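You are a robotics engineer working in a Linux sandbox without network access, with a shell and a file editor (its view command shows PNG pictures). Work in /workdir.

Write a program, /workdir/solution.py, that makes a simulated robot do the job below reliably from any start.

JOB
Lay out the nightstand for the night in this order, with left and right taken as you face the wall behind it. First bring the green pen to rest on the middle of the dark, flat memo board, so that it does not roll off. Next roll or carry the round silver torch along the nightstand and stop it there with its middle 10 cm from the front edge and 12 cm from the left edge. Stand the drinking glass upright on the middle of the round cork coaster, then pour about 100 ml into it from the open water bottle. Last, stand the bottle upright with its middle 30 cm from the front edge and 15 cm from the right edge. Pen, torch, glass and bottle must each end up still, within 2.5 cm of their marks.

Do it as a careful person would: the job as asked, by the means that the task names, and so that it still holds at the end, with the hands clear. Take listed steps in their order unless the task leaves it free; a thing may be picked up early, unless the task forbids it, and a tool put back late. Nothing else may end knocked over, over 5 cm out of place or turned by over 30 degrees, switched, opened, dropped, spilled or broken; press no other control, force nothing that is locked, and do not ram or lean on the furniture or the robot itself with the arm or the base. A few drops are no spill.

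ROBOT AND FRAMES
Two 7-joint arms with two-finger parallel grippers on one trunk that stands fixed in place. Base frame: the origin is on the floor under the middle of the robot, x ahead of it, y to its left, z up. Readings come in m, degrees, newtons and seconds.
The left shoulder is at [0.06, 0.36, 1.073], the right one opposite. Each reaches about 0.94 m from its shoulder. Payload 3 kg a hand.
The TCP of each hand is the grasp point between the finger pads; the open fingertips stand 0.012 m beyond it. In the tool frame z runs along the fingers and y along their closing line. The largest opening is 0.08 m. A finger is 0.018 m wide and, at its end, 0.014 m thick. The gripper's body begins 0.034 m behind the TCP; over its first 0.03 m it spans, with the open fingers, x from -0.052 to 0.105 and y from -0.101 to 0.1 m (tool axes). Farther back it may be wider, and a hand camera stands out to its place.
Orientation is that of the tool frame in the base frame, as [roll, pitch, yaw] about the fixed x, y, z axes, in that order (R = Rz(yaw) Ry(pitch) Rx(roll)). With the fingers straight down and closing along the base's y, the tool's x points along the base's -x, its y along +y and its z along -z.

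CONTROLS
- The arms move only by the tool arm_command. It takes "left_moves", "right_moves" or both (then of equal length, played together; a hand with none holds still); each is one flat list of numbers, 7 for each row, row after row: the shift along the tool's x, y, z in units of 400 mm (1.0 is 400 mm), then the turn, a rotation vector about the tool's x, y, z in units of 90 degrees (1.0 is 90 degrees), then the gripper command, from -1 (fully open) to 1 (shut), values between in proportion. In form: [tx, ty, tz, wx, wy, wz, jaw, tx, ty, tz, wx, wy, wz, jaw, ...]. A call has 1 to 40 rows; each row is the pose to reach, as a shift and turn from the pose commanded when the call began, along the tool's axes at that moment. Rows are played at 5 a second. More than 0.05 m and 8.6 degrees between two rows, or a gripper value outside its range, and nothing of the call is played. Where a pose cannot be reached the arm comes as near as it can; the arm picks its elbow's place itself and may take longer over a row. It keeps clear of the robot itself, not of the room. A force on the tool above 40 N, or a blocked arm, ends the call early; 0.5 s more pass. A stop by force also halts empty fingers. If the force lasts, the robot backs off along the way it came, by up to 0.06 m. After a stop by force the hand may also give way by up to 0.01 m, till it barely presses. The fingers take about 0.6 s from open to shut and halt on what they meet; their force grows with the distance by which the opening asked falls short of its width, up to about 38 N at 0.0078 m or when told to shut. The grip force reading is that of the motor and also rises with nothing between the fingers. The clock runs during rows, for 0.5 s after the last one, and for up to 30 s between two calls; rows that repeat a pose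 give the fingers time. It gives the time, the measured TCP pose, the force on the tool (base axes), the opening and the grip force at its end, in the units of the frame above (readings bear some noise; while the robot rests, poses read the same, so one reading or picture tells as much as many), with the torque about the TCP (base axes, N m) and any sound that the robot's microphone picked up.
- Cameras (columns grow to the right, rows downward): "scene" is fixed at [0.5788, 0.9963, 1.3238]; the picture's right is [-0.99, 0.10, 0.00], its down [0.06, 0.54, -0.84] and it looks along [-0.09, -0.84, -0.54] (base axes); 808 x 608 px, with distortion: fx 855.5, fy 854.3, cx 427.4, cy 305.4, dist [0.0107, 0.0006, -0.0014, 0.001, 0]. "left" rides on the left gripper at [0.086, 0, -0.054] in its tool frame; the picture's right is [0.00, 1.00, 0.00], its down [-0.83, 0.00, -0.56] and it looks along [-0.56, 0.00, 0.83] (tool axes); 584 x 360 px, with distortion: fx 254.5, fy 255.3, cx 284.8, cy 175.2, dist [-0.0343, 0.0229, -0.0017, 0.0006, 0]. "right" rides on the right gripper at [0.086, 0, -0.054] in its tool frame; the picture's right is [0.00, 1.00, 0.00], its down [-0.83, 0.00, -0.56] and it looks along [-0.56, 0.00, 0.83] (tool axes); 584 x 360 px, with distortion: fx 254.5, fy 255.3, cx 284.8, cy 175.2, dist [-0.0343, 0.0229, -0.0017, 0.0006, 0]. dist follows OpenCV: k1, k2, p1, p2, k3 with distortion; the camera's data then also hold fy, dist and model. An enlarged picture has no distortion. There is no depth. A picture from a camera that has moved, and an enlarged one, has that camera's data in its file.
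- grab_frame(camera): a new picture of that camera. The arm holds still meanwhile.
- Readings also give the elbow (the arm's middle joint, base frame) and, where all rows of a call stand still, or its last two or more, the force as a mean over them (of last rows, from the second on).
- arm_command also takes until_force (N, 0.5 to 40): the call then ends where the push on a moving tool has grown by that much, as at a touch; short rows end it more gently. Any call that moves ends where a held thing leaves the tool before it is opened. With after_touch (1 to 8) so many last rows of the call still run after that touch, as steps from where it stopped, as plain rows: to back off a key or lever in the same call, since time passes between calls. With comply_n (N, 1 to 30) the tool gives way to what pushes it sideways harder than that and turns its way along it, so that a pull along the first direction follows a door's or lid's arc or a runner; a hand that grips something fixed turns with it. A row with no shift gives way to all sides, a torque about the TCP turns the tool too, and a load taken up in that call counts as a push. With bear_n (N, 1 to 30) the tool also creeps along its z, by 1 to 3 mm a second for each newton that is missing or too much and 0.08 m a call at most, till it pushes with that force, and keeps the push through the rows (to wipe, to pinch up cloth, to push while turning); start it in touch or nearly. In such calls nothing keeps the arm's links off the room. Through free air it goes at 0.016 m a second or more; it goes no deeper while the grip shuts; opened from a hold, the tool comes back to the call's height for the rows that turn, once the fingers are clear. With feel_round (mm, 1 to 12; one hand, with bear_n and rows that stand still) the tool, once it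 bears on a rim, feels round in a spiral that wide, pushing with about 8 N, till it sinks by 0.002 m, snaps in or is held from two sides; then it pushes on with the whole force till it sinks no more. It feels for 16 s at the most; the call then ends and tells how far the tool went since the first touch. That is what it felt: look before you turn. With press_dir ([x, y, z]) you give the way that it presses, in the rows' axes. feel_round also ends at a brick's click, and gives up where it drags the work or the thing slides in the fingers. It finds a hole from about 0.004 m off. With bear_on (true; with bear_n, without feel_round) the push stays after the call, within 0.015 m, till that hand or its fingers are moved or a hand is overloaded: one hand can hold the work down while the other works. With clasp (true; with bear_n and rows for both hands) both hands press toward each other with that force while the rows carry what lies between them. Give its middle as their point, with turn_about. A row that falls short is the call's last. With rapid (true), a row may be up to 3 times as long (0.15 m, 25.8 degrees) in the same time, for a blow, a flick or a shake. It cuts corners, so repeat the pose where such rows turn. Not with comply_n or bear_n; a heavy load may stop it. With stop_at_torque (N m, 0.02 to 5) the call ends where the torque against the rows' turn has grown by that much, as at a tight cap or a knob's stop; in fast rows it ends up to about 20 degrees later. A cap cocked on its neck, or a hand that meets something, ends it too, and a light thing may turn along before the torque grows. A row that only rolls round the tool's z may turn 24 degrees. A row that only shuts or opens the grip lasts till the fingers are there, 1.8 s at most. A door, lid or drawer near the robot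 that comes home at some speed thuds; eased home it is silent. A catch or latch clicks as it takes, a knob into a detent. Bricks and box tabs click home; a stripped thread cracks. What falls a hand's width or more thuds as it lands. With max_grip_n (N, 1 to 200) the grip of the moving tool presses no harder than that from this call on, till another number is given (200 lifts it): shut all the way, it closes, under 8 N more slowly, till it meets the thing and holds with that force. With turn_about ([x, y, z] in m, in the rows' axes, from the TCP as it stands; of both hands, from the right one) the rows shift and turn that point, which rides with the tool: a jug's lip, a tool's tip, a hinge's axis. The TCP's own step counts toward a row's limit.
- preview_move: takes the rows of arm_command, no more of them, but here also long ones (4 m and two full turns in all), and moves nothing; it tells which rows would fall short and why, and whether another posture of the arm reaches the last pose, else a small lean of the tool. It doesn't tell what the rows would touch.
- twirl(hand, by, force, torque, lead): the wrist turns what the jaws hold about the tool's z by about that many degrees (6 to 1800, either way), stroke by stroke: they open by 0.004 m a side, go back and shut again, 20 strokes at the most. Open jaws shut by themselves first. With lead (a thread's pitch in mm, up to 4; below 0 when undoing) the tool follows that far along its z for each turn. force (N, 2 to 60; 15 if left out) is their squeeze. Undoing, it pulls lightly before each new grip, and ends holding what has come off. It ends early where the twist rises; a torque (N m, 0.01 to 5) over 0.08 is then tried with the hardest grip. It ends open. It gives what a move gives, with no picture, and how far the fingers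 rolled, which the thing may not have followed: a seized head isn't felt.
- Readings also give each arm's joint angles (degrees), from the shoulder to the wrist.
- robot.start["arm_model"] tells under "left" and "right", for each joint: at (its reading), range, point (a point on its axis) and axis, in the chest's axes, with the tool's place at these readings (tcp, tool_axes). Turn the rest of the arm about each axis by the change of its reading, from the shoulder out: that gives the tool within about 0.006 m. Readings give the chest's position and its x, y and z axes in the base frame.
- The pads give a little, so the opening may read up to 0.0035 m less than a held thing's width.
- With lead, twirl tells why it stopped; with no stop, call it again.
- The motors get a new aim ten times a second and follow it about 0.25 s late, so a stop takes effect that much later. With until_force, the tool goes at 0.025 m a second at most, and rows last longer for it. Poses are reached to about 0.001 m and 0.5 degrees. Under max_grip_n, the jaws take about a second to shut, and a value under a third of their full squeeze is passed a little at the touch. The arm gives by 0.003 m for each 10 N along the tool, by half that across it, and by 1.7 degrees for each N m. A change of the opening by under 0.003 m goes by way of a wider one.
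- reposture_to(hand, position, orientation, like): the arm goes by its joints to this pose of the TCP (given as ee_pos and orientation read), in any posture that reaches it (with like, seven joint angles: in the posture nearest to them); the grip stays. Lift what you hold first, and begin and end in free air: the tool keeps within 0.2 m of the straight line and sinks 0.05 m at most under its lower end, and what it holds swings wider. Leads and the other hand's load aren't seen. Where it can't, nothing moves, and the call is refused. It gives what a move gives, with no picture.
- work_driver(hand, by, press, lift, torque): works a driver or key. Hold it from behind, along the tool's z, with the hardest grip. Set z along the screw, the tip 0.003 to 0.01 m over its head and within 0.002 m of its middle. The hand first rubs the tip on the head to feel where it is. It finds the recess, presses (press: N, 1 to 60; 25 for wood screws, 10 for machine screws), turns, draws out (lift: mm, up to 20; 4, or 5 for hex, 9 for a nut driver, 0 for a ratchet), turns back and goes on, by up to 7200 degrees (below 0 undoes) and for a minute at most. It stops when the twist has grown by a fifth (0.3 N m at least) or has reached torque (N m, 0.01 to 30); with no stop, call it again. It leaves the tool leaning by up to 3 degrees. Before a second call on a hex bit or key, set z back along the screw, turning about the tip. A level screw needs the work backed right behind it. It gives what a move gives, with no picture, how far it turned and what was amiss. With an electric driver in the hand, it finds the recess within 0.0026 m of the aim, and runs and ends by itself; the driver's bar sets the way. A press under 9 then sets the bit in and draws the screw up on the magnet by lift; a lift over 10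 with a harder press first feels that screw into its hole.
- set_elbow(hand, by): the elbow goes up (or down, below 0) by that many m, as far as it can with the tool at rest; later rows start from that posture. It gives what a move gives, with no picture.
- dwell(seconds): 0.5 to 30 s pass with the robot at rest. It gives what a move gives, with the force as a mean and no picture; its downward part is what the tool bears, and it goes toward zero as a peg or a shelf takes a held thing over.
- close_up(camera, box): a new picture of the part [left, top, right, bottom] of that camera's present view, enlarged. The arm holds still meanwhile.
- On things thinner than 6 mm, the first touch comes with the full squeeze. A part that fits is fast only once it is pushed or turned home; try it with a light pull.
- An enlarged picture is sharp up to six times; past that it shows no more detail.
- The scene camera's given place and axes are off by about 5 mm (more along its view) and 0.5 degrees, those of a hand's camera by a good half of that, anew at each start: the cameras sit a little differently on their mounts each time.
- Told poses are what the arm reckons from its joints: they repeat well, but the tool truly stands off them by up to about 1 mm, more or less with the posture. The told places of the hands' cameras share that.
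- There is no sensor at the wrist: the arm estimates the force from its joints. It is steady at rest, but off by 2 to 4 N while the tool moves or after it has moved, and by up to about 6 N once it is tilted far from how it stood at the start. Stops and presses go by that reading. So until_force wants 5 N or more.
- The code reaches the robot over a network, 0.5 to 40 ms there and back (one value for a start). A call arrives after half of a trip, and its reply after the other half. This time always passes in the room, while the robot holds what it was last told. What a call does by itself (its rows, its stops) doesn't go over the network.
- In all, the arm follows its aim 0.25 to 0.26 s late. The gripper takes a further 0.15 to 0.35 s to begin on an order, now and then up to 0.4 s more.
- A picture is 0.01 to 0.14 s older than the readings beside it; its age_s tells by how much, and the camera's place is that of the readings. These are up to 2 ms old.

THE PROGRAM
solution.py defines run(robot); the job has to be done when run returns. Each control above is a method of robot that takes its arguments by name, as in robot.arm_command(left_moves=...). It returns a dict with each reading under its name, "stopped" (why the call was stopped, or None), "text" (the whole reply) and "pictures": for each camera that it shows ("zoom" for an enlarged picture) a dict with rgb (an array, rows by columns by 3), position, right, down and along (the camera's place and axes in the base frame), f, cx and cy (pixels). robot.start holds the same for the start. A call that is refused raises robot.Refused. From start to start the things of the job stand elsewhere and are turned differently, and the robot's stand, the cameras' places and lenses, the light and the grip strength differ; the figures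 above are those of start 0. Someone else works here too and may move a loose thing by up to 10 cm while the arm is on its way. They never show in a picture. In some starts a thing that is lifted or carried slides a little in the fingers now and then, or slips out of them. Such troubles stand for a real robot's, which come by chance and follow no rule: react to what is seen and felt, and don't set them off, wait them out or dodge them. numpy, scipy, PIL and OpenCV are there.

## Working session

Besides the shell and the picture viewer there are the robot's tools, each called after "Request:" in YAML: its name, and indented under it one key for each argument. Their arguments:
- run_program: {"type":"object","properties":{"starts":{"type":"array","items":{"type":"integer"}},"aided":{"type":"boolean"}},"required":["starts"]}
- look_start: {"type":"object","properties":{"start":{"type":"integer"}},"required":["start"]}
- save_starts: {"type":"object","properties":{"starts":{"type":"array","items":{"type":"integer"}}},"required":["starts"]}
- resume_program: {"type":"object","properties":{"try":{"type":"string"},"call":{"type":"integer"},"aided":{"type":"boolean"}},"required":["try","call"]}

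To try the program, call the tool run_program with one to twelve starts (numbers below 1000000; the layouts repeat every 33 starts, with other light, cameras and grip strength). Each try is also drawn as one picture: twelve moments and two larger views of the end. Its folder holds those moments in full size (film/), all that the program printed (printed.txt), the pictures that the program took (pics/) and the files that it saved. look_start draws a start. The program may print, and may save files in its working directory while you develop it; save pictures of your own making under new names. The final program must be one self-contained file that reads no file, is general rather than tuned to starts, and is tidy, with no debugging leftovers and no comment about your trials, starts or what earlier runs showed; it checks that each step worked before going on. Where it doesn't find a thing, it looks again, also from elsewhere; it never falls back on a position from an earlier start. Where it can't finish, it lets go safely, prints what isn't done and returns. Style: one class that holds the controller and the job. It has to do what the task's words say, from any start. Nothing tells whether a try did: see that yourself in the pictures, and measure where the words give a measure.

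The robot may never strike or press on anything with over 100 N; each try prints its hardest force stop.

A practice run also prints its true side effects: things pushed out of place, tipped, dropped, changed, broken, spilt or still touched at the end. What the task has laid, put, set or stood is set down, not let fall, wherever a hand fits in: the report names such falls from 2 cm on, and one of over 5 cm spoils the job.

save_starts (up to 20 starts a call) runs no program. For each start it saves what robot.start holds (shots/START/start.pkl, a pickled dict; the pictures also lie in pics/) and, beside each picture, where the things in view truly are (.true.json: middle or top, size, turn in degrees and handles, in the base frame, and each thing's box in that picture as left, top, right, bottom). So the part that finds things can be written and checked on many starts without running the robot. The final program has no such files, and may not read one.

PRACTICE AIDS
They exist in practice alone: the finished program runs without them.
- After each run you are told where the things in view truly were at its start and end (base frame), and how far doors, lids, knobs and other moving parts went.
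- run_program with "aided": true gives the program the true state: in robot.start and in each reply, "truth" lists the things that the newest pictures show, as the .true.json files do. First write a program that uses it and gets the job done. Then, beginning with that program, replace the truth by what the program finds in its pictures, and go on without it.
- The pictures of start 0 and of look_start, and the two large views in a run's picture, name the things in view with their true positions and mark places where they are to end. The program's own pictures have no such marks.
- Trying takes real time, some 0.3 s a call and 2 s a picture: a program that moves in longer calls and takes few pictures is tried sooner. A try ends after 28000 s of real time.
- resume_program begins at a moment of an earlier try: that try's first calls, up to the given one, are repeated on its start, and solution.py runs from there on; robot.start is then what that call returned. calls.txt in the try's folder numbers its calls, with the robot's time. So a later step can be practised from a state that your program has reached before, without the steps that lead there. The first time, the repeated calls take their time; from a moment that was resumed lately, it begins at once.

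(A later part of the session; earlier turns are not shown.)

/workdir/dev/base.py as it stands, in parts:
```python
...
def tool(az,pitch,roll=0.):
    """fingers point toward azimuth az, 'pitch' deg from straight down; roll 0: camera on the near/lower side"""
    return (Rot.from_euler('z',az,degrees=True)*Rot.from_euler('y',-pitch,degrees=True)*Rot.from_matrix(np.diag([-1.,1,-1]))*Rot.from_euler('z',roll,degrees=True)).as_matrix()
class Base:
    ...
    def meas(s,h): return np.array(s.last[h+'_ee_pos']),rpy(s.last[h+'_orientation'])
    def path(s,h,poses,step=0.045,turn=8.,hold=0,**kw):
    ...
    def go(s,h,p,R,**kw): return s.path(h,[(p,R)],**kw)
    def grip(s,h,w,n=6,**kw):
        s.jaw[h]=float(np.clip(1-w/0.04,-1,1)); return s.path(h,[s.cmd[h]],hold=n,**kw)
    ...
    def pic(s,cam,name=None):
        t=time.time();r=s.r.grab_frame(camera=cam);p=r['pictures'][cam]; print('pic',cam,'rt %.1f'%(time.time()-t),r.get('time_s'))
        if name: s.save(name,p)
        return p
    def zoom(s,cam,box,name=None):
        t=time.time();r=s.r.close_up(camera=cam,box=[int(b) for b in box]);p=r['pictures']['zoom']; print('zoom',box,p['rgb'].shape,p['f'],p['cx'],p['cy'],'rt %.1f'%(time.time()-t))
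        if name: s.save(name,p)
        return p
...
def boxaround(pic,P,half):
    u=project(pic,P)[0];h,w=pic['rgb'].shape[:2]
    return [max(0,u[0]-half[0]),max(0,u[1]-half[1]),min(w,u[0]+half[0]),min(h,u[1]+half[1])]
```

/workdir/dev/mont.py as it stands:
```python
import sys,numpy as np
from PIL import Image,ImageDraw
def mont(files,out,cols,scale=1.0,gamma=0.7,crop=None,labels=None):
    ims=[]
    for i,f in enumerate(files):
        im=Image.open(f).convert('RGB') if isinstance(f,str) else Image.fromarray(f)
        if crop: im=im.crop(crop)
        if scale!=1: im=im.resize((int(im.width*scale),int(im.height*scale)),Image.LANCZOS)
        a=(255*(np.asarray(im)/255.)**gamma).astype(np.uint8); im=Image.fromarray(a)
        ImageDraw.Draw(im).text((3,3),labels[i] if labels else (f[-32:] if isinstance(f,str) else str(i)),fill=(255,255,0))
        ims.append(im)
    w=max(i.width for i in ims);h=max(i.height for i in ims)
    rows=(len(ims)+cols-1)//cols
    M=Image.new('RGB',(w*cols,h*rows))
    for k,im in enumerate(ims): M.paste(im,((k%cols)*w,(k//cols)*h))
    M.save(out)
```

```bash
cd /workdir; cat > solution.py <<'E'
import sys,os
sys.path.insert(0,'/workdir/dev')
from base import *
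def run(robot):
    b=Base(robot)
    T={t['name']:t for t in robot.start['truth']}
    B=np.array(T['water bottle']['centre']);G=np.array(T['tumbler']['centre'])
    b.go('right',[0.40,-0.28,1.0],tool(0,0))
    b.go('left',[0.42,0.19,0.92],tool(0,0)); b.pic('left','o0')
    b.go('left',[0.42,0.0,0.92],tool(0,0)); b.pic('left','o1')
    b.go('left',[0.50,0.0,0.80],tool(0,0)); b.pic('left','o2')
    b.go('left',[0.62,0.05,0.85],tool(0,0,90)); b.pic('left','o3')
    b.go('left',[0.62,0.05,0.90],tool(0,0,-90)); b.pic('left','o4')
    b.go('left',[0.50,0.05,0.66],tool(0,0,-90)); b.pic('left','o5')
    b.go('left',[0.50,0.19,0.66],tool(0,0,0)); b.pic('left','o6')
    b.go('left',[0.50,0.19,0.60],tool(0,0,0)); p=b.pic('left','o7')
    b.zoom('left',[100,220,250,330],'zf')
    b.grip('left',0.0); p=b.pic('left','o8')
    b.zoom('left',[200,220,370,330],'zf2')
    def probe(name,p,R,z0,z1):
        b.go('left',[p[0],p[1],z0],R,hold=2)
        b.go('left',[p[0],p[1],z1],R,step=0.002,until_force=6)
        q,Rm=b.meas('left'); print('PROBE',name,q[2]-0.55,np.round(Rm[2],3),b.last['left_contact_force'])
        b.go('left',[p[0],p[1],z0],R)
    P=[0.50,0.19]
    probe('down',P,tool(0,0),0.575,0.55)
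    for t in (10,20,30):
        R=Rot.from_euler('x',-t,degrees=True).as_matrix()@tool(0,0)
        probe('side%d'%t,P,R,0.60,0.55)
    b.go('left',[0.5,0.19,0.70],tool(0,0))
    b.go('left',[0.5,0.19,0.70],tool(0,0,90));b.go('left',[0.5,0.19,0.70],tool(0,0,179.9))
    b.go('left',[0.5,0.19,0.70],tool(-10,20,179.9))
    for t in (20,40,55,65,75):
        probe('pitch%d'%t,[0.49,0.185],tool(0,t,179.9),0.60,0.55)
    b.go('left',[0.5,0.19,0.75],tool(0,75,179.9))
    b.grip('left',0.08)
    b.go('left',[0.55,0.02,0.70],tool(-10,75,179.9)); p=b.pic('left','o9')
    b.go('left',[0.50,0.02,0.85],tool(-10,75,179.9)); p=b.pic('left','o10')
    b.go('left',[0.50,0.10,0.85],tool(-40,85,179.9)); p=b.pic('left','o11')
    b.go('left',[0.55,0.10,0.95],tool(-60,85,179.9)); p=b.pic('left','o12')
E
```

```text
(no output)
```

Request:
run_program:
  starts: [8]
  aided: true

```text
start 8: the program ran to its end; ended at 102 s after 63 calls; force stops 0; side effects: none; picture: runs/005_start8/film.png
truly, at the start (base frame, m): pen middle [0.428, 0.009, 0.555], turned -90.0 degrees; memo board middle [0.54, -0.15, 0.554], turned 0.0 degrees; torch middle [0.449, -0.174, 0.572], turned -90.0 degrees; nightstand top top [0.59, 0.027, 0.55], turned -90.0 degrees; tumbler middle [0.758, -0.089, 0.596], turned 27.0 degrees; coaster middle [0.59, 0.01, 0.553], turned -90.0 degrees; water bottle middle [0.741, 0.019, 0.637], turned -8.0 degrees; do-not-disturb switch middle [0.792, 0.196, 0.823], turned to -3.5 degrees (shut -4.0, open 4.0); make-up-room switch middle [0.792, 0.162, 0.823], turned to -3.5 degrees (shut -4.0, open 4.0); left lamp switch middle [0.792, 0.11, 0.823], turned to -3.5 degrees (shut -4.0, open 4.0); right lamp switch middle [0.792, 0.076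, 0.823], turned to -3.5 degrees (shut -4.0, open 4.0); master switch middle [0.792, 0.007, 0.823], turned to 3.5 degrees (shut -4.0, open 4.0); telephone handset middle [0.681, 0.211, 0.602], turned -90.0 degrees; tote bag middle [0.486, -0.588, 0.724]; front desk key middle [0.703, 0.166, 0.592], slid to -0.0 (shut 0.0, open 0.002); telephone key 1 middle [0.681, 0.164, 0.589], slid to -0.0 (shut 0.0, open 0.002)
truly, at the end (base frame, m): pen middle [0.428, 0.009, 0.555], turned -90.0 degrees; memo board middle [0.54, -0.15, 0.554], turned 0.0 degrees; torch middle [0.449, -0.174, 0.572], turned -90.0 degrees; nightstand top top [0.59, 0.027, 0.55], turned -90.0 degrees; tumbler middle [0.758, -0.089, 0.596], turned 27.0 degrees; coaster middle [0.59, 0.01, 0.553], turned -90.0 degrees; water bottle middle [0.741, 0.019, 0.637], turned -8.0 degrees; left lamp switch middle [0.792, 0.11, 0.823], turned to -3.5 degrees (shut -4.0, open 4.0); right lamp switch middle [0.792, 0.076, 0.823], turned to -3.5 degrees (shut -4.0, open 4.0); make-up-room switch middle [0.792, 0.162, 0.823], turned to -3.5 degrees (shut -4.0, open 4.0); master switch middle [0.792, 0.007, 0.823], turned to 3.5 degrees (shut -4.0, open 4.0); do-not-disturb switch middle [0.792, 0.196, 0.823], turned to -3.5 degrees (shut -4.0, open 4.0); telephone speaker key middle [0.606, 0.124, 0.581], slid to -0.0 (shut 0.0, open 0.002); telephone key hash middle [0.628, 0.127, 0.583], slid to -0.0 (shut 0.0, open 0.002); telephone mute key middle [0.64, 0.108, 0.585], slid to -0.0 (shut 0.0, open 0.002); telephone key 0 middle [0.628, 0.146, 0.583], slid to -0.0 (shut 0.0, open 0.002)
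truly, parts that move: do-not-disturb switch turns from -4 (shut) to 4 (open) degrees: -3.5 at the start, -3.5 to -3.5 on the way, -3.5 at the end; make-up-room switch turns from -4 (shut) to 4 (open) degrees: -3.5 at the start, -3.5 to -3.5 on the way, -3.5 at the end; left lamp switch turns from -4 (shut) to 4 (open) degrees: -3.5 at the start, -3.5 to -3.5 on the way, -3.5 at the end; right lamp switch turns from -4 (shut) to 4 (open) degrees: -3.5 at the start, -3.5 to -3.5 on the way, -3.5 at the end; master switch turns from -4 (shut) to 4 (open) degrees: 3.5 at the start, 3.5 to 3.5 on the way, 3.5 at the end; front desk key slides from 0 (shut) to 2 (open) mm: -0 at the start, -0 to -0 on the way, -0 at the end; telephone key 1 slides from 0 (shut) to 2 (open) mm: -0 at the start, -0 to -0 on the way, -0 at the end; telephone key 4 slides from 0 (shut) to 2 (open) mm: -0 at the start, -0 to -0 on the way, -0 at the end
2 -0.3 -0.3] F [1.7, -3.5, 1.6] w 0.0 20.2 q [27.5, 65.6, 5.6, 128.7, -150.2, 90.2, 2.5] None []
left t 87.5 rt 1.5 err [-0.1 -0.8 28.9] [ 0.2 -0.2 -0.3] F [1.0, -0.9, 2.0] w 0.0 20.4 q [27.7, 67.6, 5.4, 127.0, -150.3, 90.2, 2.6] stopped in row 8 (left hand): the force on the tool changed by as much as was asked; the commanded pose now lies on the row's line, as far along as the tool got []
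time_s: 87.5
left_ee_pos: [0.4899, 0.1842, 0.5889]
left_orientation: [-179.4, -75.2, -0.9]
left_contact_force: [1.0, -0.9, 2.0]
left_torque: [0.07, 0.12, 0.06]
left_gripper_width: 0.0
left_grasp_force: 20.4
left_joint angles: [27.7, 67.6, 5.4, 127.0, -150.3, 90.2, 2.6]
left_elbow: [0.3428, 0.203, 1.1178]
right_ee_pos: [0.4005, -0.2799, 0.9996]
right_orientation: [-180.0, 0.0, -180.0]
right_contact_force: [-0.3, -0.1, -0.1]
right_torque: [0.08, 0.12, -0.12]
right_gripper_width: 0.0799
right_grasp_force: 0.0
right_joint angles: [7.5, -30.2, 6.1, 159.6, 4.0, 50.5, 10.2]
right_elbow: [-0.028, -0.363, 1.387]
left joints allow a turn about the tool's z of: [250.0, -130.0]
chest position: [-0.0, 0.0, 1.0728]
chest axes: [[1.0, 0.0, 0.0], [0.0, 1.0, 0.0], [0.0, 0.0, 1.0]]
stopped in row 8 (left hand): the force on the tool changed by as much as was asked; the commanded pose now lies on the row's line, as far along as the tool got
PROBE pitch75 0.038899999999999935 [ 0.967 -0.003 -0.255] [1.0, -0.9, 2.0]
left t 88.2 rt 0.6 err [0.2 0.3 0.4] [-0.3 -0.3  0.1] F [2.6, -2.8, 0.7] w 0.0 20.2 q [27.5, 65.6, 5.6, 128.6, -149.9, 90.1, 3.0] None []
left t 89.6 rt 2.2 err [-0.9  1.6 -0.1] [-0.2 -0.   0. ] F [1.3, -2.3, -0.5] w 0.0 20.7 q [25.7, 36.9, 5.9, 147.3, -149.3, 80.3, -0.6] None []
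left t 92.1 rt 1.8 err [-0.3  1.  -0.1] [-0.2 -0.1  0.1] F [1.9, -3.5, 2.0] w 0.0799 0.1 q [25.8, 36.9, 5.9, 147.2, -149.2, 80.3, -0.7] None []
left t 94.4 rt 2.0 err [0.8 2.1 1. ] [-0.1 -0.3  0.4] F [0.1, -2.9, 0.3] w 0.0799 0.0 q [31.4, 52.0, 10.6, 121.1, -149.2, 73.0, -11.2] None []
pic left rt 1.6 None
left t 96.6 rt 1.7 err [0.3 1.  1.3] [-0.1 -0.2  0.2] F [2.0, -0.8, 1.3] w 0.0799 0.1 q [31.7, 24.3, 14.9, 139.7, -139.9, 65.7, -15.7] None []
pic left rt 1.0 None
left t 100.8 rt 2.9 err [-0.1  0.6  0.5] [-0.1  0.1  0.3] F [0.6, -2.7, 0.2] w 0.0799 0.0 q [119.6, 80.6, -59.1, 150.1, -154.8, 71.8, 67.5] None []
pic left rt 1.6 None
left t 102.0 rt 1.1 err [ -5.4   1.3 -10.6] [-0.7 -0.2  1.9] F [-0.4, -2.2, 1.4] w 0.0799 0.0 q [112.0, 98.7, -71.1, 149.9, -163.9, 97.6, 88.0] None []
pic left rt 1.0 None
```

```bash
cd /workdir/runs/005_start8; grep -E "^PROBE|^left t" printed.txt | cut -c1-200; cd ../../dev; python3 -c "
from mont import mont
import pickle
L=lambda n:pickle.load(open(f'../runs/005_start8/{n}.pkl','rb'))['rgb']
N=['o%d'%i for i in range(13)]+['zf','zf2']
mont([L(n) for n in N],'m1.png',3,1,0.8,labels=N)
"
```

```text
left t 3.1 rt 1.6 err [-0.6  0.3  0. ] [ 0.  -0.1  0.1] F [2.2, 0.2, -1.3] w 0.0799 0.0 q [14.9, -10.3, 10.9, 156.0, 3.5, 34.0, 22.9] None []
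left t 5.4 rt 1.7 err [ 0.   0.2 -0.1] [0.  0.  0.1] F [1.8, -0.6, -0.7] w 0.0799 0.0 q [23.4, 7.1, 21.4, 135.1, -4.1, 38.3, 48.0] None []
left t 6.8 rt 1.2 err [-0.2  0.6  0.7] [0.  0.1 0. ] F [2.8, -2.2, -0.7] w 0.0799 0.1 q [24.3, 30.4, 14.0, 122.2, -14.4, 29.1, 49.2] None []
left t 9.8 rt 2.4 err [0.1 0.7 0.5] [ 0.2 -0.  -0.2] F [1.3, -2.1, -1.9] w 0.0799 0.0 q [0.9, 37.1, 30.3, 105.8, -26.1, 44.2, -44.9] None []
left t 15.2 rt 4.0 err [ 0.2 -0.2  0.6] [-0.  -0.  -0.1] F [2.3, -0.5, 0.0] w 0.0799 0.0 q [25.0, 28.2, 4.3, 106.7, -2.8, 45.3, 97.2] None []
left t 16.3 rt 1.7 err [-0.5 -0.1  0.1] [-0.1  0.1  0.1] F [4.1, 0.8, -0.6] w 0.0799 0.1 q [28.9, 27.4, 0.1, 106.8, 0.0, 45.8, 119.0] None []
left t 18.1 rt 1.5 err [-0.3  0.1 -0.3] [-0.  -0.1 -0.1] F [1.1, 1.7, -0.5] w 0.0799 0.1 q [49.2, 48.8, -9.9, 118.8, 30.5, 14.7, 102.9] None []
left t 21.1 rt 2.6 err [-0.6 -0.6  0.1] [-0.3 -0.1 -0.2] F [2.5, -1.2, 0.8] w 0.0799 0.1 q [18.5, 43.6, 1.0, 132.9, -8.1, 3.3, 27.1] None []
left t 22.1 rt 1.1 err [ 0.4 -0.3  0.5] [-0.3 -0.   0. ] F [2.3, -1.5, -0.6] w 0.0799 0.0 q [19.4, 54.1, 0.2, 126.3, -7.6, -0.5, 27.2] None []
left t 24.7 rt 2.1 err [-0.1  0.2 -0.1] [-0.2 -0.   0. ] F [2.1, -0.7, 0.0] w 0.0 20.3 q [19.4, 54.2, 0.2, 126.3, -7.6, -0.6, 27.2] None []
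left t 26.0 rt 1.2 err [-0.1  0.   0. ] [-0.2 -0.1 -0. ] F [1.7, 0.1, 0.0] w 0.0 20.2 q [19.7, 58.4, 0.0, 123.2, -7.5, -1.8, 27.2] None []
left t 28.3 rt 2.0 err [ 0.1 -0.1 12.4] [-0.2 -0.   0. ] F [2.2, 0.3, -0.1] w 0.0 20.5 q [19.8, 60.6, -0.1, 121.5, -7.3, -2.3, 27.1] stopped in row 9 (left hand): the force on the tool changed by as m
PROBE down 0.012399999999999967 [ 0.    -0.003 -1.   ] [2.2, 0.3, -0.1]
left t 29.0 rt 1.7 err [-0.2 -0.2  0.1] [0.3 0.  0.1] F [1.8, -0.4, 2.0] w 0.0 20.1 q [20.5, 58.4, -0.5, 123.1, -7.1, -1.4, 27.4] None []
left t 30.4 rt 1.2 err [-0.4  0.3 -0.1] [ 0.3  0.2 -0. ] F [2.4, -1.5, -2.3] w 0.0 20.3 q [3.8, 56.1, 10.6, 127.3, -11.1, -4.4, 20.7] None []
left t 34.9 rt 3.6 err [0.3 0.4 4.5] [ 0.3  0.2 -0. ] F [2.8, -1.0, 0.1] w 0.0 20.2 q [4.7, 62.2, 9.6, 122.6, -11.0, -5.9, 20.1] stopped in row 20 (left hand): the force on the tool changed by as much
PROBE side10 0.014499999999999957 [ 0.003 -0.168 -0.986] [2.8, -1.0, 0.1]
left t 35.6 rt 1.7 err [-1.  -0.3 -0.5] [-0.1 -0.5 -0. ] F [0.7, -1.7, -0.9] w 0.0 20.8 q [3.7, 56.3, 10.7, 127.6, -10.9, -5.7, 20.3] None []
left t 37.0 rt 1.3 err [-0.3 -0.2  0.3] [-0.  -0.2 -0.1] F [3.1, -3.2, -1.5] w 0.0 20.6 q [-12.9, 61.0, 20.9, 127.5, -16.3, -6.4, 13.9] None []
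left t 41.3 rt 3.7 err [ 0.2 -0.6  6.1] [-0.  -0.2 -0.1] F [1.6, -1.7, 0.3] w 0.0 20.6 q [-11.5, 66.7, 19.5, 122.8, -16.4, -7.5, 12.8] stopped in row 19 (left hand): the force on the tool changed by a
PROBE side20 0.016100000000000003 [-0.003 -0.342 -0.94 ] [1.6, -1.7, 0.3]
left t 42.0 rt 1.4 err [-1.5  0.6 -0.9] [-0.  -0.1 -0. ] F [2.0, 0.6, -0.2] w 0.0 20.4 q [-12.9, 61.1, 20.9, 127.6, -16.0, -6.6, 13.6] None []
left t 43.4 rt 1.2 err [-0.6  0.   0.2] [-0.3  0.2 -0.1] F [0.2, -0.5, 0.8] w 0.0 20.1 q [-28.9, 68.6, 30.0, 126.6, -21.5, -3.9, 6.5] None []
left t 47.5 rt 3.0 err [-1.1  0.2  7.2] [-0.3  0.2 -0.1] F [2.4, -2.2, 0.3] w 0.0 20.2 q [-27.5, 73.7, 28.4, 122.2, -21.8, -4.5, 5.0] stopped in row 18 (left hand): the force on the tool changed by as
PROBE side30 0.017199999999999993 [ 0.003 -0.505 -0.863] [2.4, -2.2, 0.3]
left t 48.3 rt 1.4 err [-0.2  0.8 -0.6] [ 0.3 -0.2  0.5] F [1.0, 0.3, -0.9] w 0.0 20.4 q [-27.7, 68.2, 29.3, 126.8, -20.8, -5.1, 6.9] None []
left t 50.4 rt 1.5 err [-0.4  0.7 -0.1] [-0.2 -0.1  0.4] F [3.4, -1.1, -0.1] w 0.0 20.1 q [17.1, 36.6, 2.2, 136.4, -9.4, 7.1, 28.5] None []
left t 54.1 rt 2.9 err [ 0.2 -0.5 -0.1] [-0.1 -0.4  0.2] F [2.8, -0.7, -1.1] w 0.0 19.8 q [1.2, 38.5, 12.6, 133.4, -43.4, 11.4, -36.0] None []
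left t 57.1 rt 3.2 err [ 0.1 -0.9  0. ] [ 0.  -0.  -0.2] F [2.9, -1.0, 0.3] w 0.0 20.5 q [-15.4, 43.1, 27.0, 130.6, -62.8, 20.4, -113.8] None []
left t 58.4 rt 1.2 err [-0.1 -0.6  0.1] [ 0.1 -0.1  0.1] F [1.2, -1.3, 0.1] w 0.0 20.5 q [-8.0, 41.7, 19.6, 127.5, -125.3, 13.8, -61.1] None []
left t 60.0 rt 1.2 err [ 0.1 -0.1  0. ] [ 0.3 -0.4  0. ] F [2.4, -1.4, 1.6] w 0.0 19.7 q [-8.2, 58.5, 21.6, 119.4, -131.9, 25.3, -48.6] None []
left t 64.5 rt 4.0 err [0.5 0.1 4.6] [ 0.3 -0.4  0. ] F [2.1, -0.3, 1.5] w 0.0 20.3 q [-7.8, 64.4, 20.9, 114.8, -134.7, 26.4, -47.5] stopped in row 20 (left hand): the force on the tool changed by as 
PROBE pitch20 0.014599999999999946 [ 0.349 -0.005 -0.937] [2.1, -0.3, 1.5]
left t 65.2 rt 0.7 err [0.5 0.  0.6] [-0.2 -0.   0. ] F [0.7, 0.0, -1.5] w 0.0 20.7 q [-8.2, 58.4, 21.3, 119.2, -132.0, 24.3, -48.4] None []
left t 66.8 rt 1.9 err [0.1 0.2 0.6] [-0.4  0.2  0. ] F [2.3, -1.1, 0.9] w 0.0 20.8 q [-9.3, 59.3, 25.4, 127.1, -154.7, 49.1, -27.9] None []
left t 71.3 rt 3.6 err [-0.3  0.   5.3] [-0.3  0.3  0. ] F [3.2, -1.0, 1.1] w 0.0 21.1 q [-8.4, 65.3, 24.1, 122.6, -156.9, 50.4, -27.7] stopped in row 20 (left hand): the force on the tool changed by 
PROBE pitch40 0.01529999999999998 [ 0.639  0.007 -0.769] [3.2, -1.0, 1.1]
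left t 72.1 rt 1.7 err [ 0.4  0.  -0.4] [ 0.1 -0.1 -0. ] F [3.2, -0.5, -0.3] w 0.0 20.0 q [-8.8, 59.4, 25.2, 127.1, -154.3, 49.8, -28.2] None []
left t 73.4 rt 1.4 err [ 0.7 -0.5 -0.2] [ 0.3 -0.2 -0. ] F [0.6, -3.5, 0.7] w 0.0 20.2 q [-5.7, 62.6, 24.1, 131.0, -162.1, 70.8, -20.8] None []
left t 77.7 rt 3.2 err [ 1.2 -0.1  7.3] [ 0.3 -0.1 -0. ] F [2.1, -0.6, 0.0] w 0.0 20.2 q [3.2, 65.6, 17.9, 125.8, -160.6, 69.4, -14.8] stopped in row 19 (left hand): the force on the tool changed by a
PROBE pitch55 0.017299999999999982 [ 0.82  -0.003 -0.572] [2.1, -0.6, 0.0]
left t 78.6 rt 1.5 err [-1.1  0.5 -1. ] [-0.2 -0.   0. ] F [0.9, -1.6, 1.7] w 0.0 20.2 q [2.5, 59.9, 18.9, 130.6, -159.5, 68.3, -14.4] None []
left t 80.0 rt 1.0 err [-1.4 -0.2 -0.2] [-0.3 -0.1  0.3] F [1.3, -1.6, 1.1] w 0.0 20.6 q [11.0, 62.4, 14.6, 130.9, -158.1, 81.2, -7.7] None []
left t 83.2 rt 2.3 err [-1.2  0.4 18. ] [-0.1  0.3  0.4] F [1.4, -3.3, 2.0] w 0.0 20.3 q [18.8, 64.7, 9.4, 127.3, -155.1, 78.9, -2.9] stopped in row 13 (left hand): the force on the tool changed by as
PROBE pitch65 0.027999999999999914 [ 0.904  0.004 -0.427] [1.4, -3.3, 2.0]
left t 84.1 rt 1.5 err [ 0.3 -0.1  0.5] [-0.1 -0.3 -0.1] F [1.6, -2.6, 2.7] w 0.0 20.2 q [18.9, 60.9, 9.4, 130.4, -154.9, 78.7, -2.9] None []
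left t 85.4 rt 1.2 err [-0.6 -0.7  0.1] [ 0.2 -0.3 -0.3] F [1.7, -3.5, 1.6] w 0.0 20.2 q [27.5, 65.6, 5.6, 128.7, -150.2, 90.2, 2.5] None []
left t 87.5 rt 1.5 err [-0.1 -0.8 28.9] [ 0.2 -0.2 -0.3] F [1.0, -0.9, 2.0] w 0.0 20.4 q [27.7, 67.6, 5.4, 127.0, -150.3, 90.2, 2.6] stopped in row 8 (left hand): the force on the tool changed by as m
PROBE pitch75 0.038899999999999935 [ 0.967 -0.003 -0.255] [1.0, -0.9, 2.0]
left t 88.2 rt 0.6 err [0.2 0.3 0.4] [-0.3 -0.3  0.1] F [2.6, -2.8, 0.7] w 0.0 20.2 q [27.5, 65.6, 5.6, 128.6, -149.9, 90.1, 3.0] None []
left t 89.6 rt 2.2 err [-0.9  1.6 -0.1] [-0.2 -0.   0. ] F [1.3, -2.3, -0.5] w 0.0 20.7 q [25.7, 36.9, 5.9, 147.3, -149.3, 80.3, -0.6] None []
left t 92.1 rt 1.8 err [-0.3  1.  -0.1] [-0.2 -0.1  0.1] F [1.9, -3.5, 2.0] w 0.0799 0.1 q [25.8, 36.9, 5.9, 147.2, -149.2, 80.3, -0.7] None []
left t 94.4 rt 2.0 err [0.8 2.1 1. ] [-0.1 -0.3  0.4] F [0.1, -2.9, 0.3] w 0.0799 0.0 q [31.4, 52.0, 10.6, 121.1, -149.2, 73.0, -11.2] None []
left t 96.6 rt 1.7 err [0.3 1.  1.3] [-0.1 -0.2  0.2] F [2.0, -0.8, 1.3] w 0.0799 0.1 q [31.7, 24.3, 14.9, 139.7, -139.9, 65.7, -15.7] None []
left t 100.8 rt 2.9 err [-0.1  0.6  0.5] [-0.1  0.1  0.3] F [0.6, -2.7, 0.2] w 0.0799 0.0 q [119.6, 80.6, -59.1, 150.1, -154.8, 71.8, 67.5] None []
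left t 102.0 rt 1.1 err [ -5.4   1.3 -10.6] [-0.7 -0.2  1.9] F [-0.4, -2.2, 1.4] w 0.0799 0.0 q [112.0, 98.7, -71.1, 149.9, -163.9, 97.6, 88.0] None []
```

View /workdir/dev/m1.png

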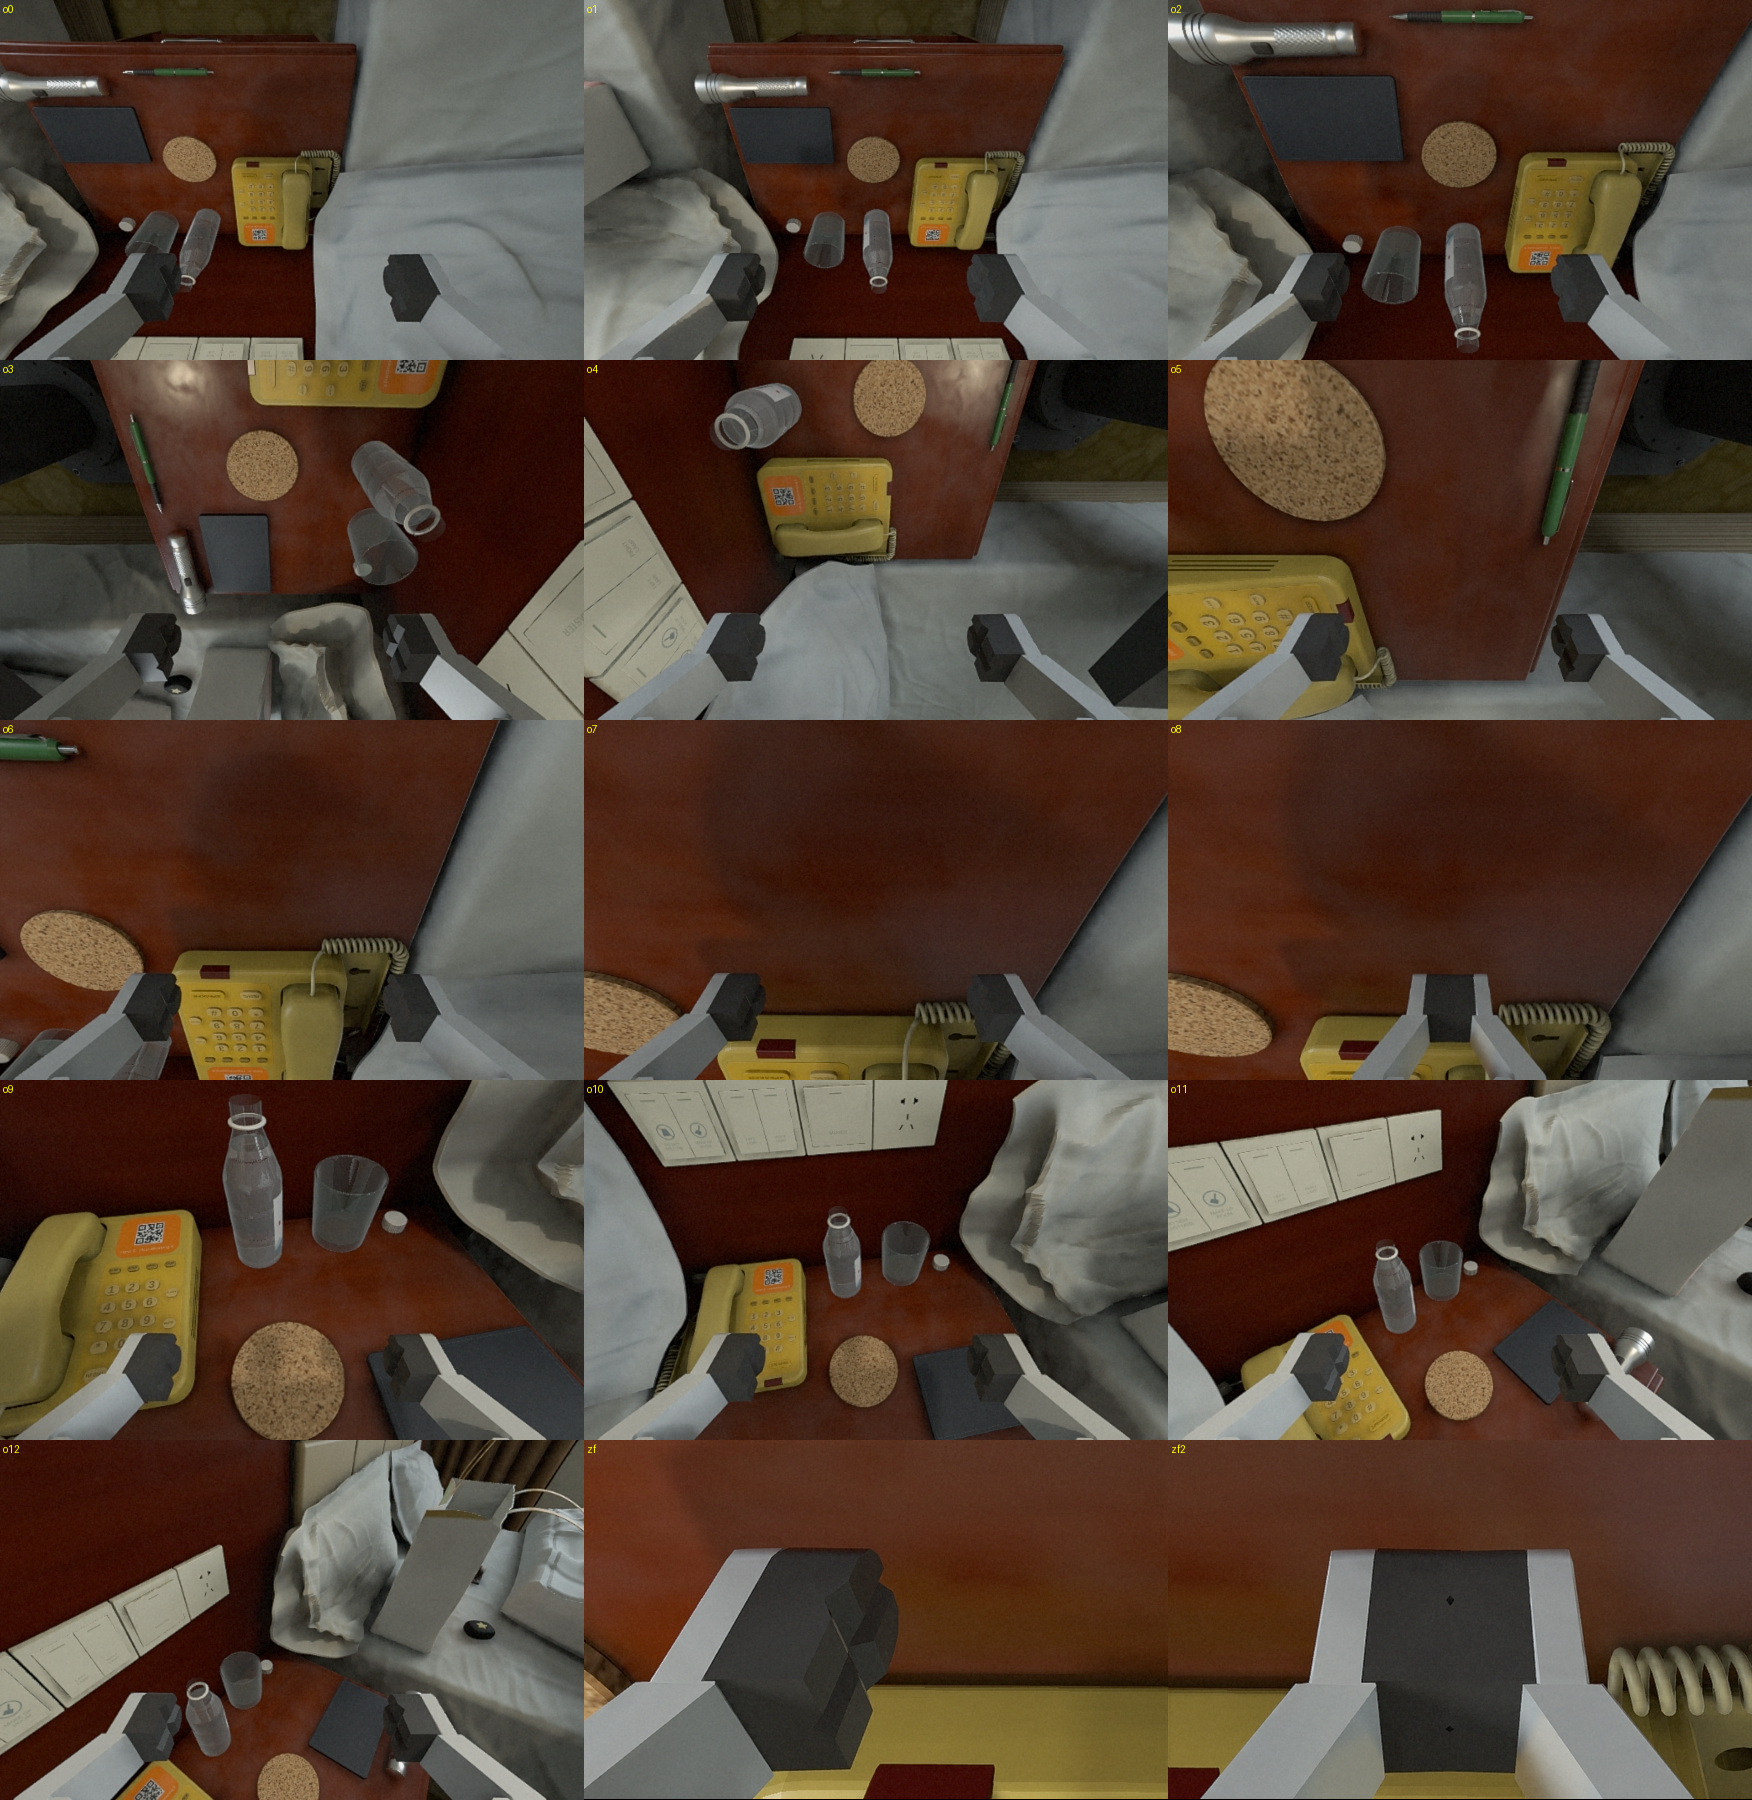

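```bash
cd /workdir; cat > solution.py <<'E'
import sys,os
sys.path.insert(0,'/workdir/dev')
from base import *
import json
def run(robot):
    b=Base(robot)
    T={t['name']:t for t in robot.start['truth']}
    B=np.array(T['water bottle']['centre']);G=np.array(T['tumbler']['centre'])
    b.go('left',[0.45,0.25,0.98],tool(0,0))
    b.go('right',[0.50,-0.05,0.80],tool(0,0))
    for i,ro in enumerate((0,-60,-120,-180)):
        b.go('right',[0.50,-0.05,0.80],tool(0,0,ro),hold=2)
        ps=b.pic('scene','s%d'%i); z=b.zoom('scene',boxaround(ps,[0.5,-0.05,0.92],(200,150)),'h%d'%i)
        pickle.dump({k:v for k,v in b.last.items() if k!='pictures'},open('st%d.pkl'%i,'wb'))
    b.go('right',[0.50,-0.05,0.80],tool(0,70,-180))
    b.go('right',[0.53,-0.05,0.64],tool(0,80,-180),hold=2)
    ps=b.pic('scene','s4'); z=b.zoom('scene',boxaround(ps,[0.42,-0.05,0.70],(260,200)),'h4')
    pickle.dump({k:v for k,v in b.last.items() if k!='pictures'},open('st4.pkl','wb'))
    b.go('right',[0.55,-0.05,0.66],tool(0,90,-180),hold=2)
    p=b.pic('right','r0')
    b.go('right',[0.50,-0.05,0.85],tool(0,60,-180))
    b.go('right',[0.50,-0.05,0.85],tool(0,0,-180))
    b.go('right',[0.50,-0.05,0.85],tool(0,0,-90))
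    b.go('right',[0.50,-0.05,0.85],tool(0,0,0))
    b.go('right',[0.58,B[1],0.67],tool(0,25,0),hold=2)
    p=b.pic('right','r1')
    b.zoom('right',boxaround(p,B+[0,0,-0.04],(60,36)),'zb0')
    b.zoom('right',boxaround(p,B+[0,0,0.0],(60,36)),'zb1')
    b.zoom('right',boxaround(p,B+[0,0,0.055],(80,50)),'zb2')
    b.zoom('right',boxaround(p,G,(90,56)),'zg')
    b.go('right',[0.45,-0.2,0.95],tool(0,0,0))
E
```

```text
(no output)
```

Request:
run_program:
  starts: [26]
  aided: true

```text
start 26: the program ran to its end; ended at 31 s after 31 calls; force stops 0; side effects: none; picture: runs/006_start26/film.png
truly, at the start (base frame, m): pen middle [0.512, 0.225, 0.555], turned -90.0 degrees; memo board middle [0.54, -0.15, 0.554], turned 0.0 degrees; torch middle [0.429, 0.128, 0.572], turned -90.0 degrees; nightstand top top [0.59, 0.026, 0.55], turned -90.0 degrees; tumbler middle [0.68, -0.141, 0.596], turned -13.0 degrees; coaster middle [0.601, 0.009, 0.553], turned -96.0 degrees; water bottle middle [0.75, 0.018, 0.637], turned 52.0 degrees; do-not-disturb switch middle [0.792, 0.196, 0.823], turned to -3.5 degrees (shut -4.0, open 4.0); make-up-room switch middle [0.792, 0.162, 0.823], turned to -3.5 degrees (shut -4.0, open 4.0); left lamp switch middle [0.792, 0.11, 0.823], turned to -3.5 degrees (shut -4.0, open 4.0); right lamp switch middle [0.792, 0.076, 0.823], turned to -3.5 degrees (shut -4.0, open 4.0); telephone handset middle [0.682, 0.211, 0.602], turned -90.0 degrees; telephone redial key middle [0.606, 0.161, 0.581], slid to -0.0 (shut 0.0, open 0.002); telephone key star middle [0.628, 0.164, 0.583], slid to -0.0 (shut 0.0, open 0.002); tote bag middle [0.485, -0.588, 0.724]; master switch middle [0.792, 0.007, 0.823], turned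 to 3.5 degrees (shut -4.0, open 4.0)
truly, at the end (base frame, m): pen middle [0.512, 0.225, 0.555], turned -90.0 degrees; memo board middle [0.54, -0.15, 0.554], turned 0.0 degrees; torch middle [0.429, 0.128, 0.572], turned -90.0 degrees; nightstand top top [0.59, 0.026, 0.55], turned -90.0 degrees; tumbler middle [0.68, -0.141, 0.596], turned -13.0 degrees; coaster middle [0.601, 0.009, 0.553], turned -96.0 degrees; water bottle middle [0.75, 0.018, 0.637], turned 52.0 degrees; do-not-disturb switch middle [0.792, 0.196, 0.823], turned to -3.5 degrees (shut -4.0, open 4.0); make-up-room switch middle [0.792, 0.162, 0.823], turned to -3.5 degrees (shut -4.0, open 4.0); left lamp switch middle [0.792, 0.11, 0.823], turned to -3.5 degrees (shut -4.0, open 4.0); right lamp switch middle [0.792, 0.076, 0.823], turned to -3.5 degrees (shut -4.0, open 4.0); master switch middle [0.792, 0.007, 0.823], turned to 3.5 degrees (shut -4.0, open 4.0); telephone redial key middle [0.606, 0.161, 0.581], slid to -0.0 (shut 0.0, open 0.002); telephone key star middle [0.628, 0.164, 0.583], slid to -0.0 (shut 0.0, open 0.002); tote bag middle [0.485, -0.588, 0.724]; telephone handset middle [0.682, 0.211, 0.602], turned -90.0 degrees
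truly, parts that move: do-not-disturb switch turns from -4 (shut) to 4 (open) degrees: -3.5 at the start, -3.5 to -3.5 on the way, -3.5 at the end; make-up-room switch turns from -4 (shut) to 4 (open) degrees: -3.5 at the start, -3.5 to -3.5 on the way, -3.5 at the end; left lamp switch turns from -4 (shut) to 4 (open) degrees: -3.5 at the start, -3.5 to -3.5 on the way, -3.5 at the end; right lamp switch turns from -4 (shut) to 4 (open) degrees: -3.5 at the start, -3.5 to -3.5 on the way, -3.5 at the end; telephone redial key slides from 0 (shut) to 2 (open) mm: -0 at the start, -0 to -0 on the way, -0 at the end; telephone key star slides from 0 (shut) to 2 (open) mm: -0 at the start, -0 to -0 on the way, -0 at the end; master switch turns from -4 (shut) to 4 (open) degrees: 3.5 at the start, 3.5 to 3.5 on the way, 3.5 at the end; telephone speaker key slides from 0 (shut) to 2 (open) mm: -0 at the start, -0 to -0 on the way, -0 at the end
ht t 11.9 rt 1.9 err [ 0.6 -0.5  0.2] [-0.  -0.1  0. ] F [0.8, -1.3, 0.6] w 0.0799 0.1 q [-6.5, 34.3, 38.6, 126.3, -41.1, 32.4, -116.7] None []
pic scene rt 1.4 None
zoom [np.float64(178.64009624585333), 0, np.float64(578.6400962458533), np.float64(182.67232880983408)] (609, 808, 3) 1579.0 503.9 654.9 rt 1.1
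right t 14.4 rt 1.9 err [0.4 0.3 0.3] [ 0.2  0.2 -0. ] F [1.4, 2.6, 1.5] w 0.0799 0.0 q [31.5, 30.8, 14.3, 136.9, -131.1, 66.0, -15.4] None []
right t 16.1 rt 1.5 err [0.4 0.2 0.2] [-0.   0.  -0.2] F [2.1, 1.6, 2.6] w 0.0799 0.0 q [36.6, 63.6, 9.1, 115.6, -138.4, 84.5, -6.9] None []
pic scene rt 1.5 None
zoom [np.float64(194.298492901822), np.float64(24.41348351182876), np.float64(714.298492901822), np.float64(424.41348351182876)] (609, 808, 3) 1189.6 363.9 427.9 rt 1.2
right t 17.5 rt 1.1 err [-0.2  0.1  0. ] [-0.   0.2 -0.1] F [-1.2, 3.3, 2.6] w 0.0799 0.0 q [39.1, 65.7, 6.8, 113.2, -138.1, 93.0, -5.5] None []
pic right rt 0.8 None
right t 19.0 rt 1.3 err [ 0.2 -0.1 -1. ] [-0.1 -0.   0.1] F [1.4, 2.4, 0.7] w 0.0799 0.1 q [27.6, 19.8, 14.8, 138.2, -124.7, 48.4, -25.1] None []
right t 21.1 rt 1.7 err [0.1 0.  0. ] [ 0.2 -0.  -0.1] F [1.0, -0.8, 1.5] w 0.0799 0.1 q [-1.7, 23.9, 35.4, 128.9, -24.8, 33.6, -127.6] None []
right t 24.0 rt 2.4 err [ 0.2 -0.1  0.1] [ 0.  -0.  -0.3] F [2.4, -0.5, 0.2] w 0.0799 0.1 q [14.5, 20.6, 19.8, 129.5, -13.0, 31.8, -45.4] None []
right t 26.9 rt 3.1 err [ 0.4 -0.5 -0.4] [ 0.1  0.2 -0.1] F [1.5, -0.6, 0.4] w 0.0799 0.1 q [29.9, 19.4, 4.9, 129.7, -2.8, 31.1, 37.0] None []
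right t 28.9 rt 1.6 err [0.2 0.4 0.2] [0.1 0.  0.1] F [2.1, 0.5, -0.3] w 0.0799 0.0 q [58.0, 58.9, -22.3, 107.7, -15.6, -1.8, 64.5] None []
pic right rt 0.9 None
zoom [np.float64(223.7871086845053), np.float64(199.5435272267099), np.float64(343.7871086845053), np.float64(271.5435272267099)] (359, 584, 3) 1229.3 300.9 -110.4 rt 0.6
zoom [np.float64(223.79888936937766), np.float64(238.19464776867017), np.float64(343.79888936937766), np.float64(310.19464776867017)] (359, 584, 3) 1225.0 301.0 -298.9 rt 0.6
zoom [np.float64(203.83555328356545), np.float64(287.9145461993551), np.float64(363.83555328356545), 360] (359, 584, 3) 914.9 298.9 -320.7 rt 0.6
zoom [np.float64(9.156240134000427), np.float64(152.5943122209514), np.float64(189.15624013400043), np.float64(264.5943122209514)] (359, 584, 3) 807.2 886.4 73.3 rt 0.7
right t 31.4 rt 2.1 err [ 0.  -0.3 -0.3] [ 0.2  0.  -0. ] F [3.5, -1.6, -0.3] w 0.0799 0.0 q [25.0, -10.4, -2.8, 150.6, -0.6, 39.8, 22.7] None []
```

```bash
cd /workdir/dev; python3 -c "
from mont import mont
import pickle
L=lambda n:pickle.load(open(f'../runs/006_start26/{n}.pkl','rb'))['rgb']
N=['h0','h1','h2','h4']
mont([L(n) for n in N],'m1.png',2,1,0.8,labels=N)
N=['r0','r1','zb0','zb1','zb2','zg']
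mont([L(n) for n in N],'m2.png',3,1,0.8,labels=N)
"
```

```text
(no output)
```

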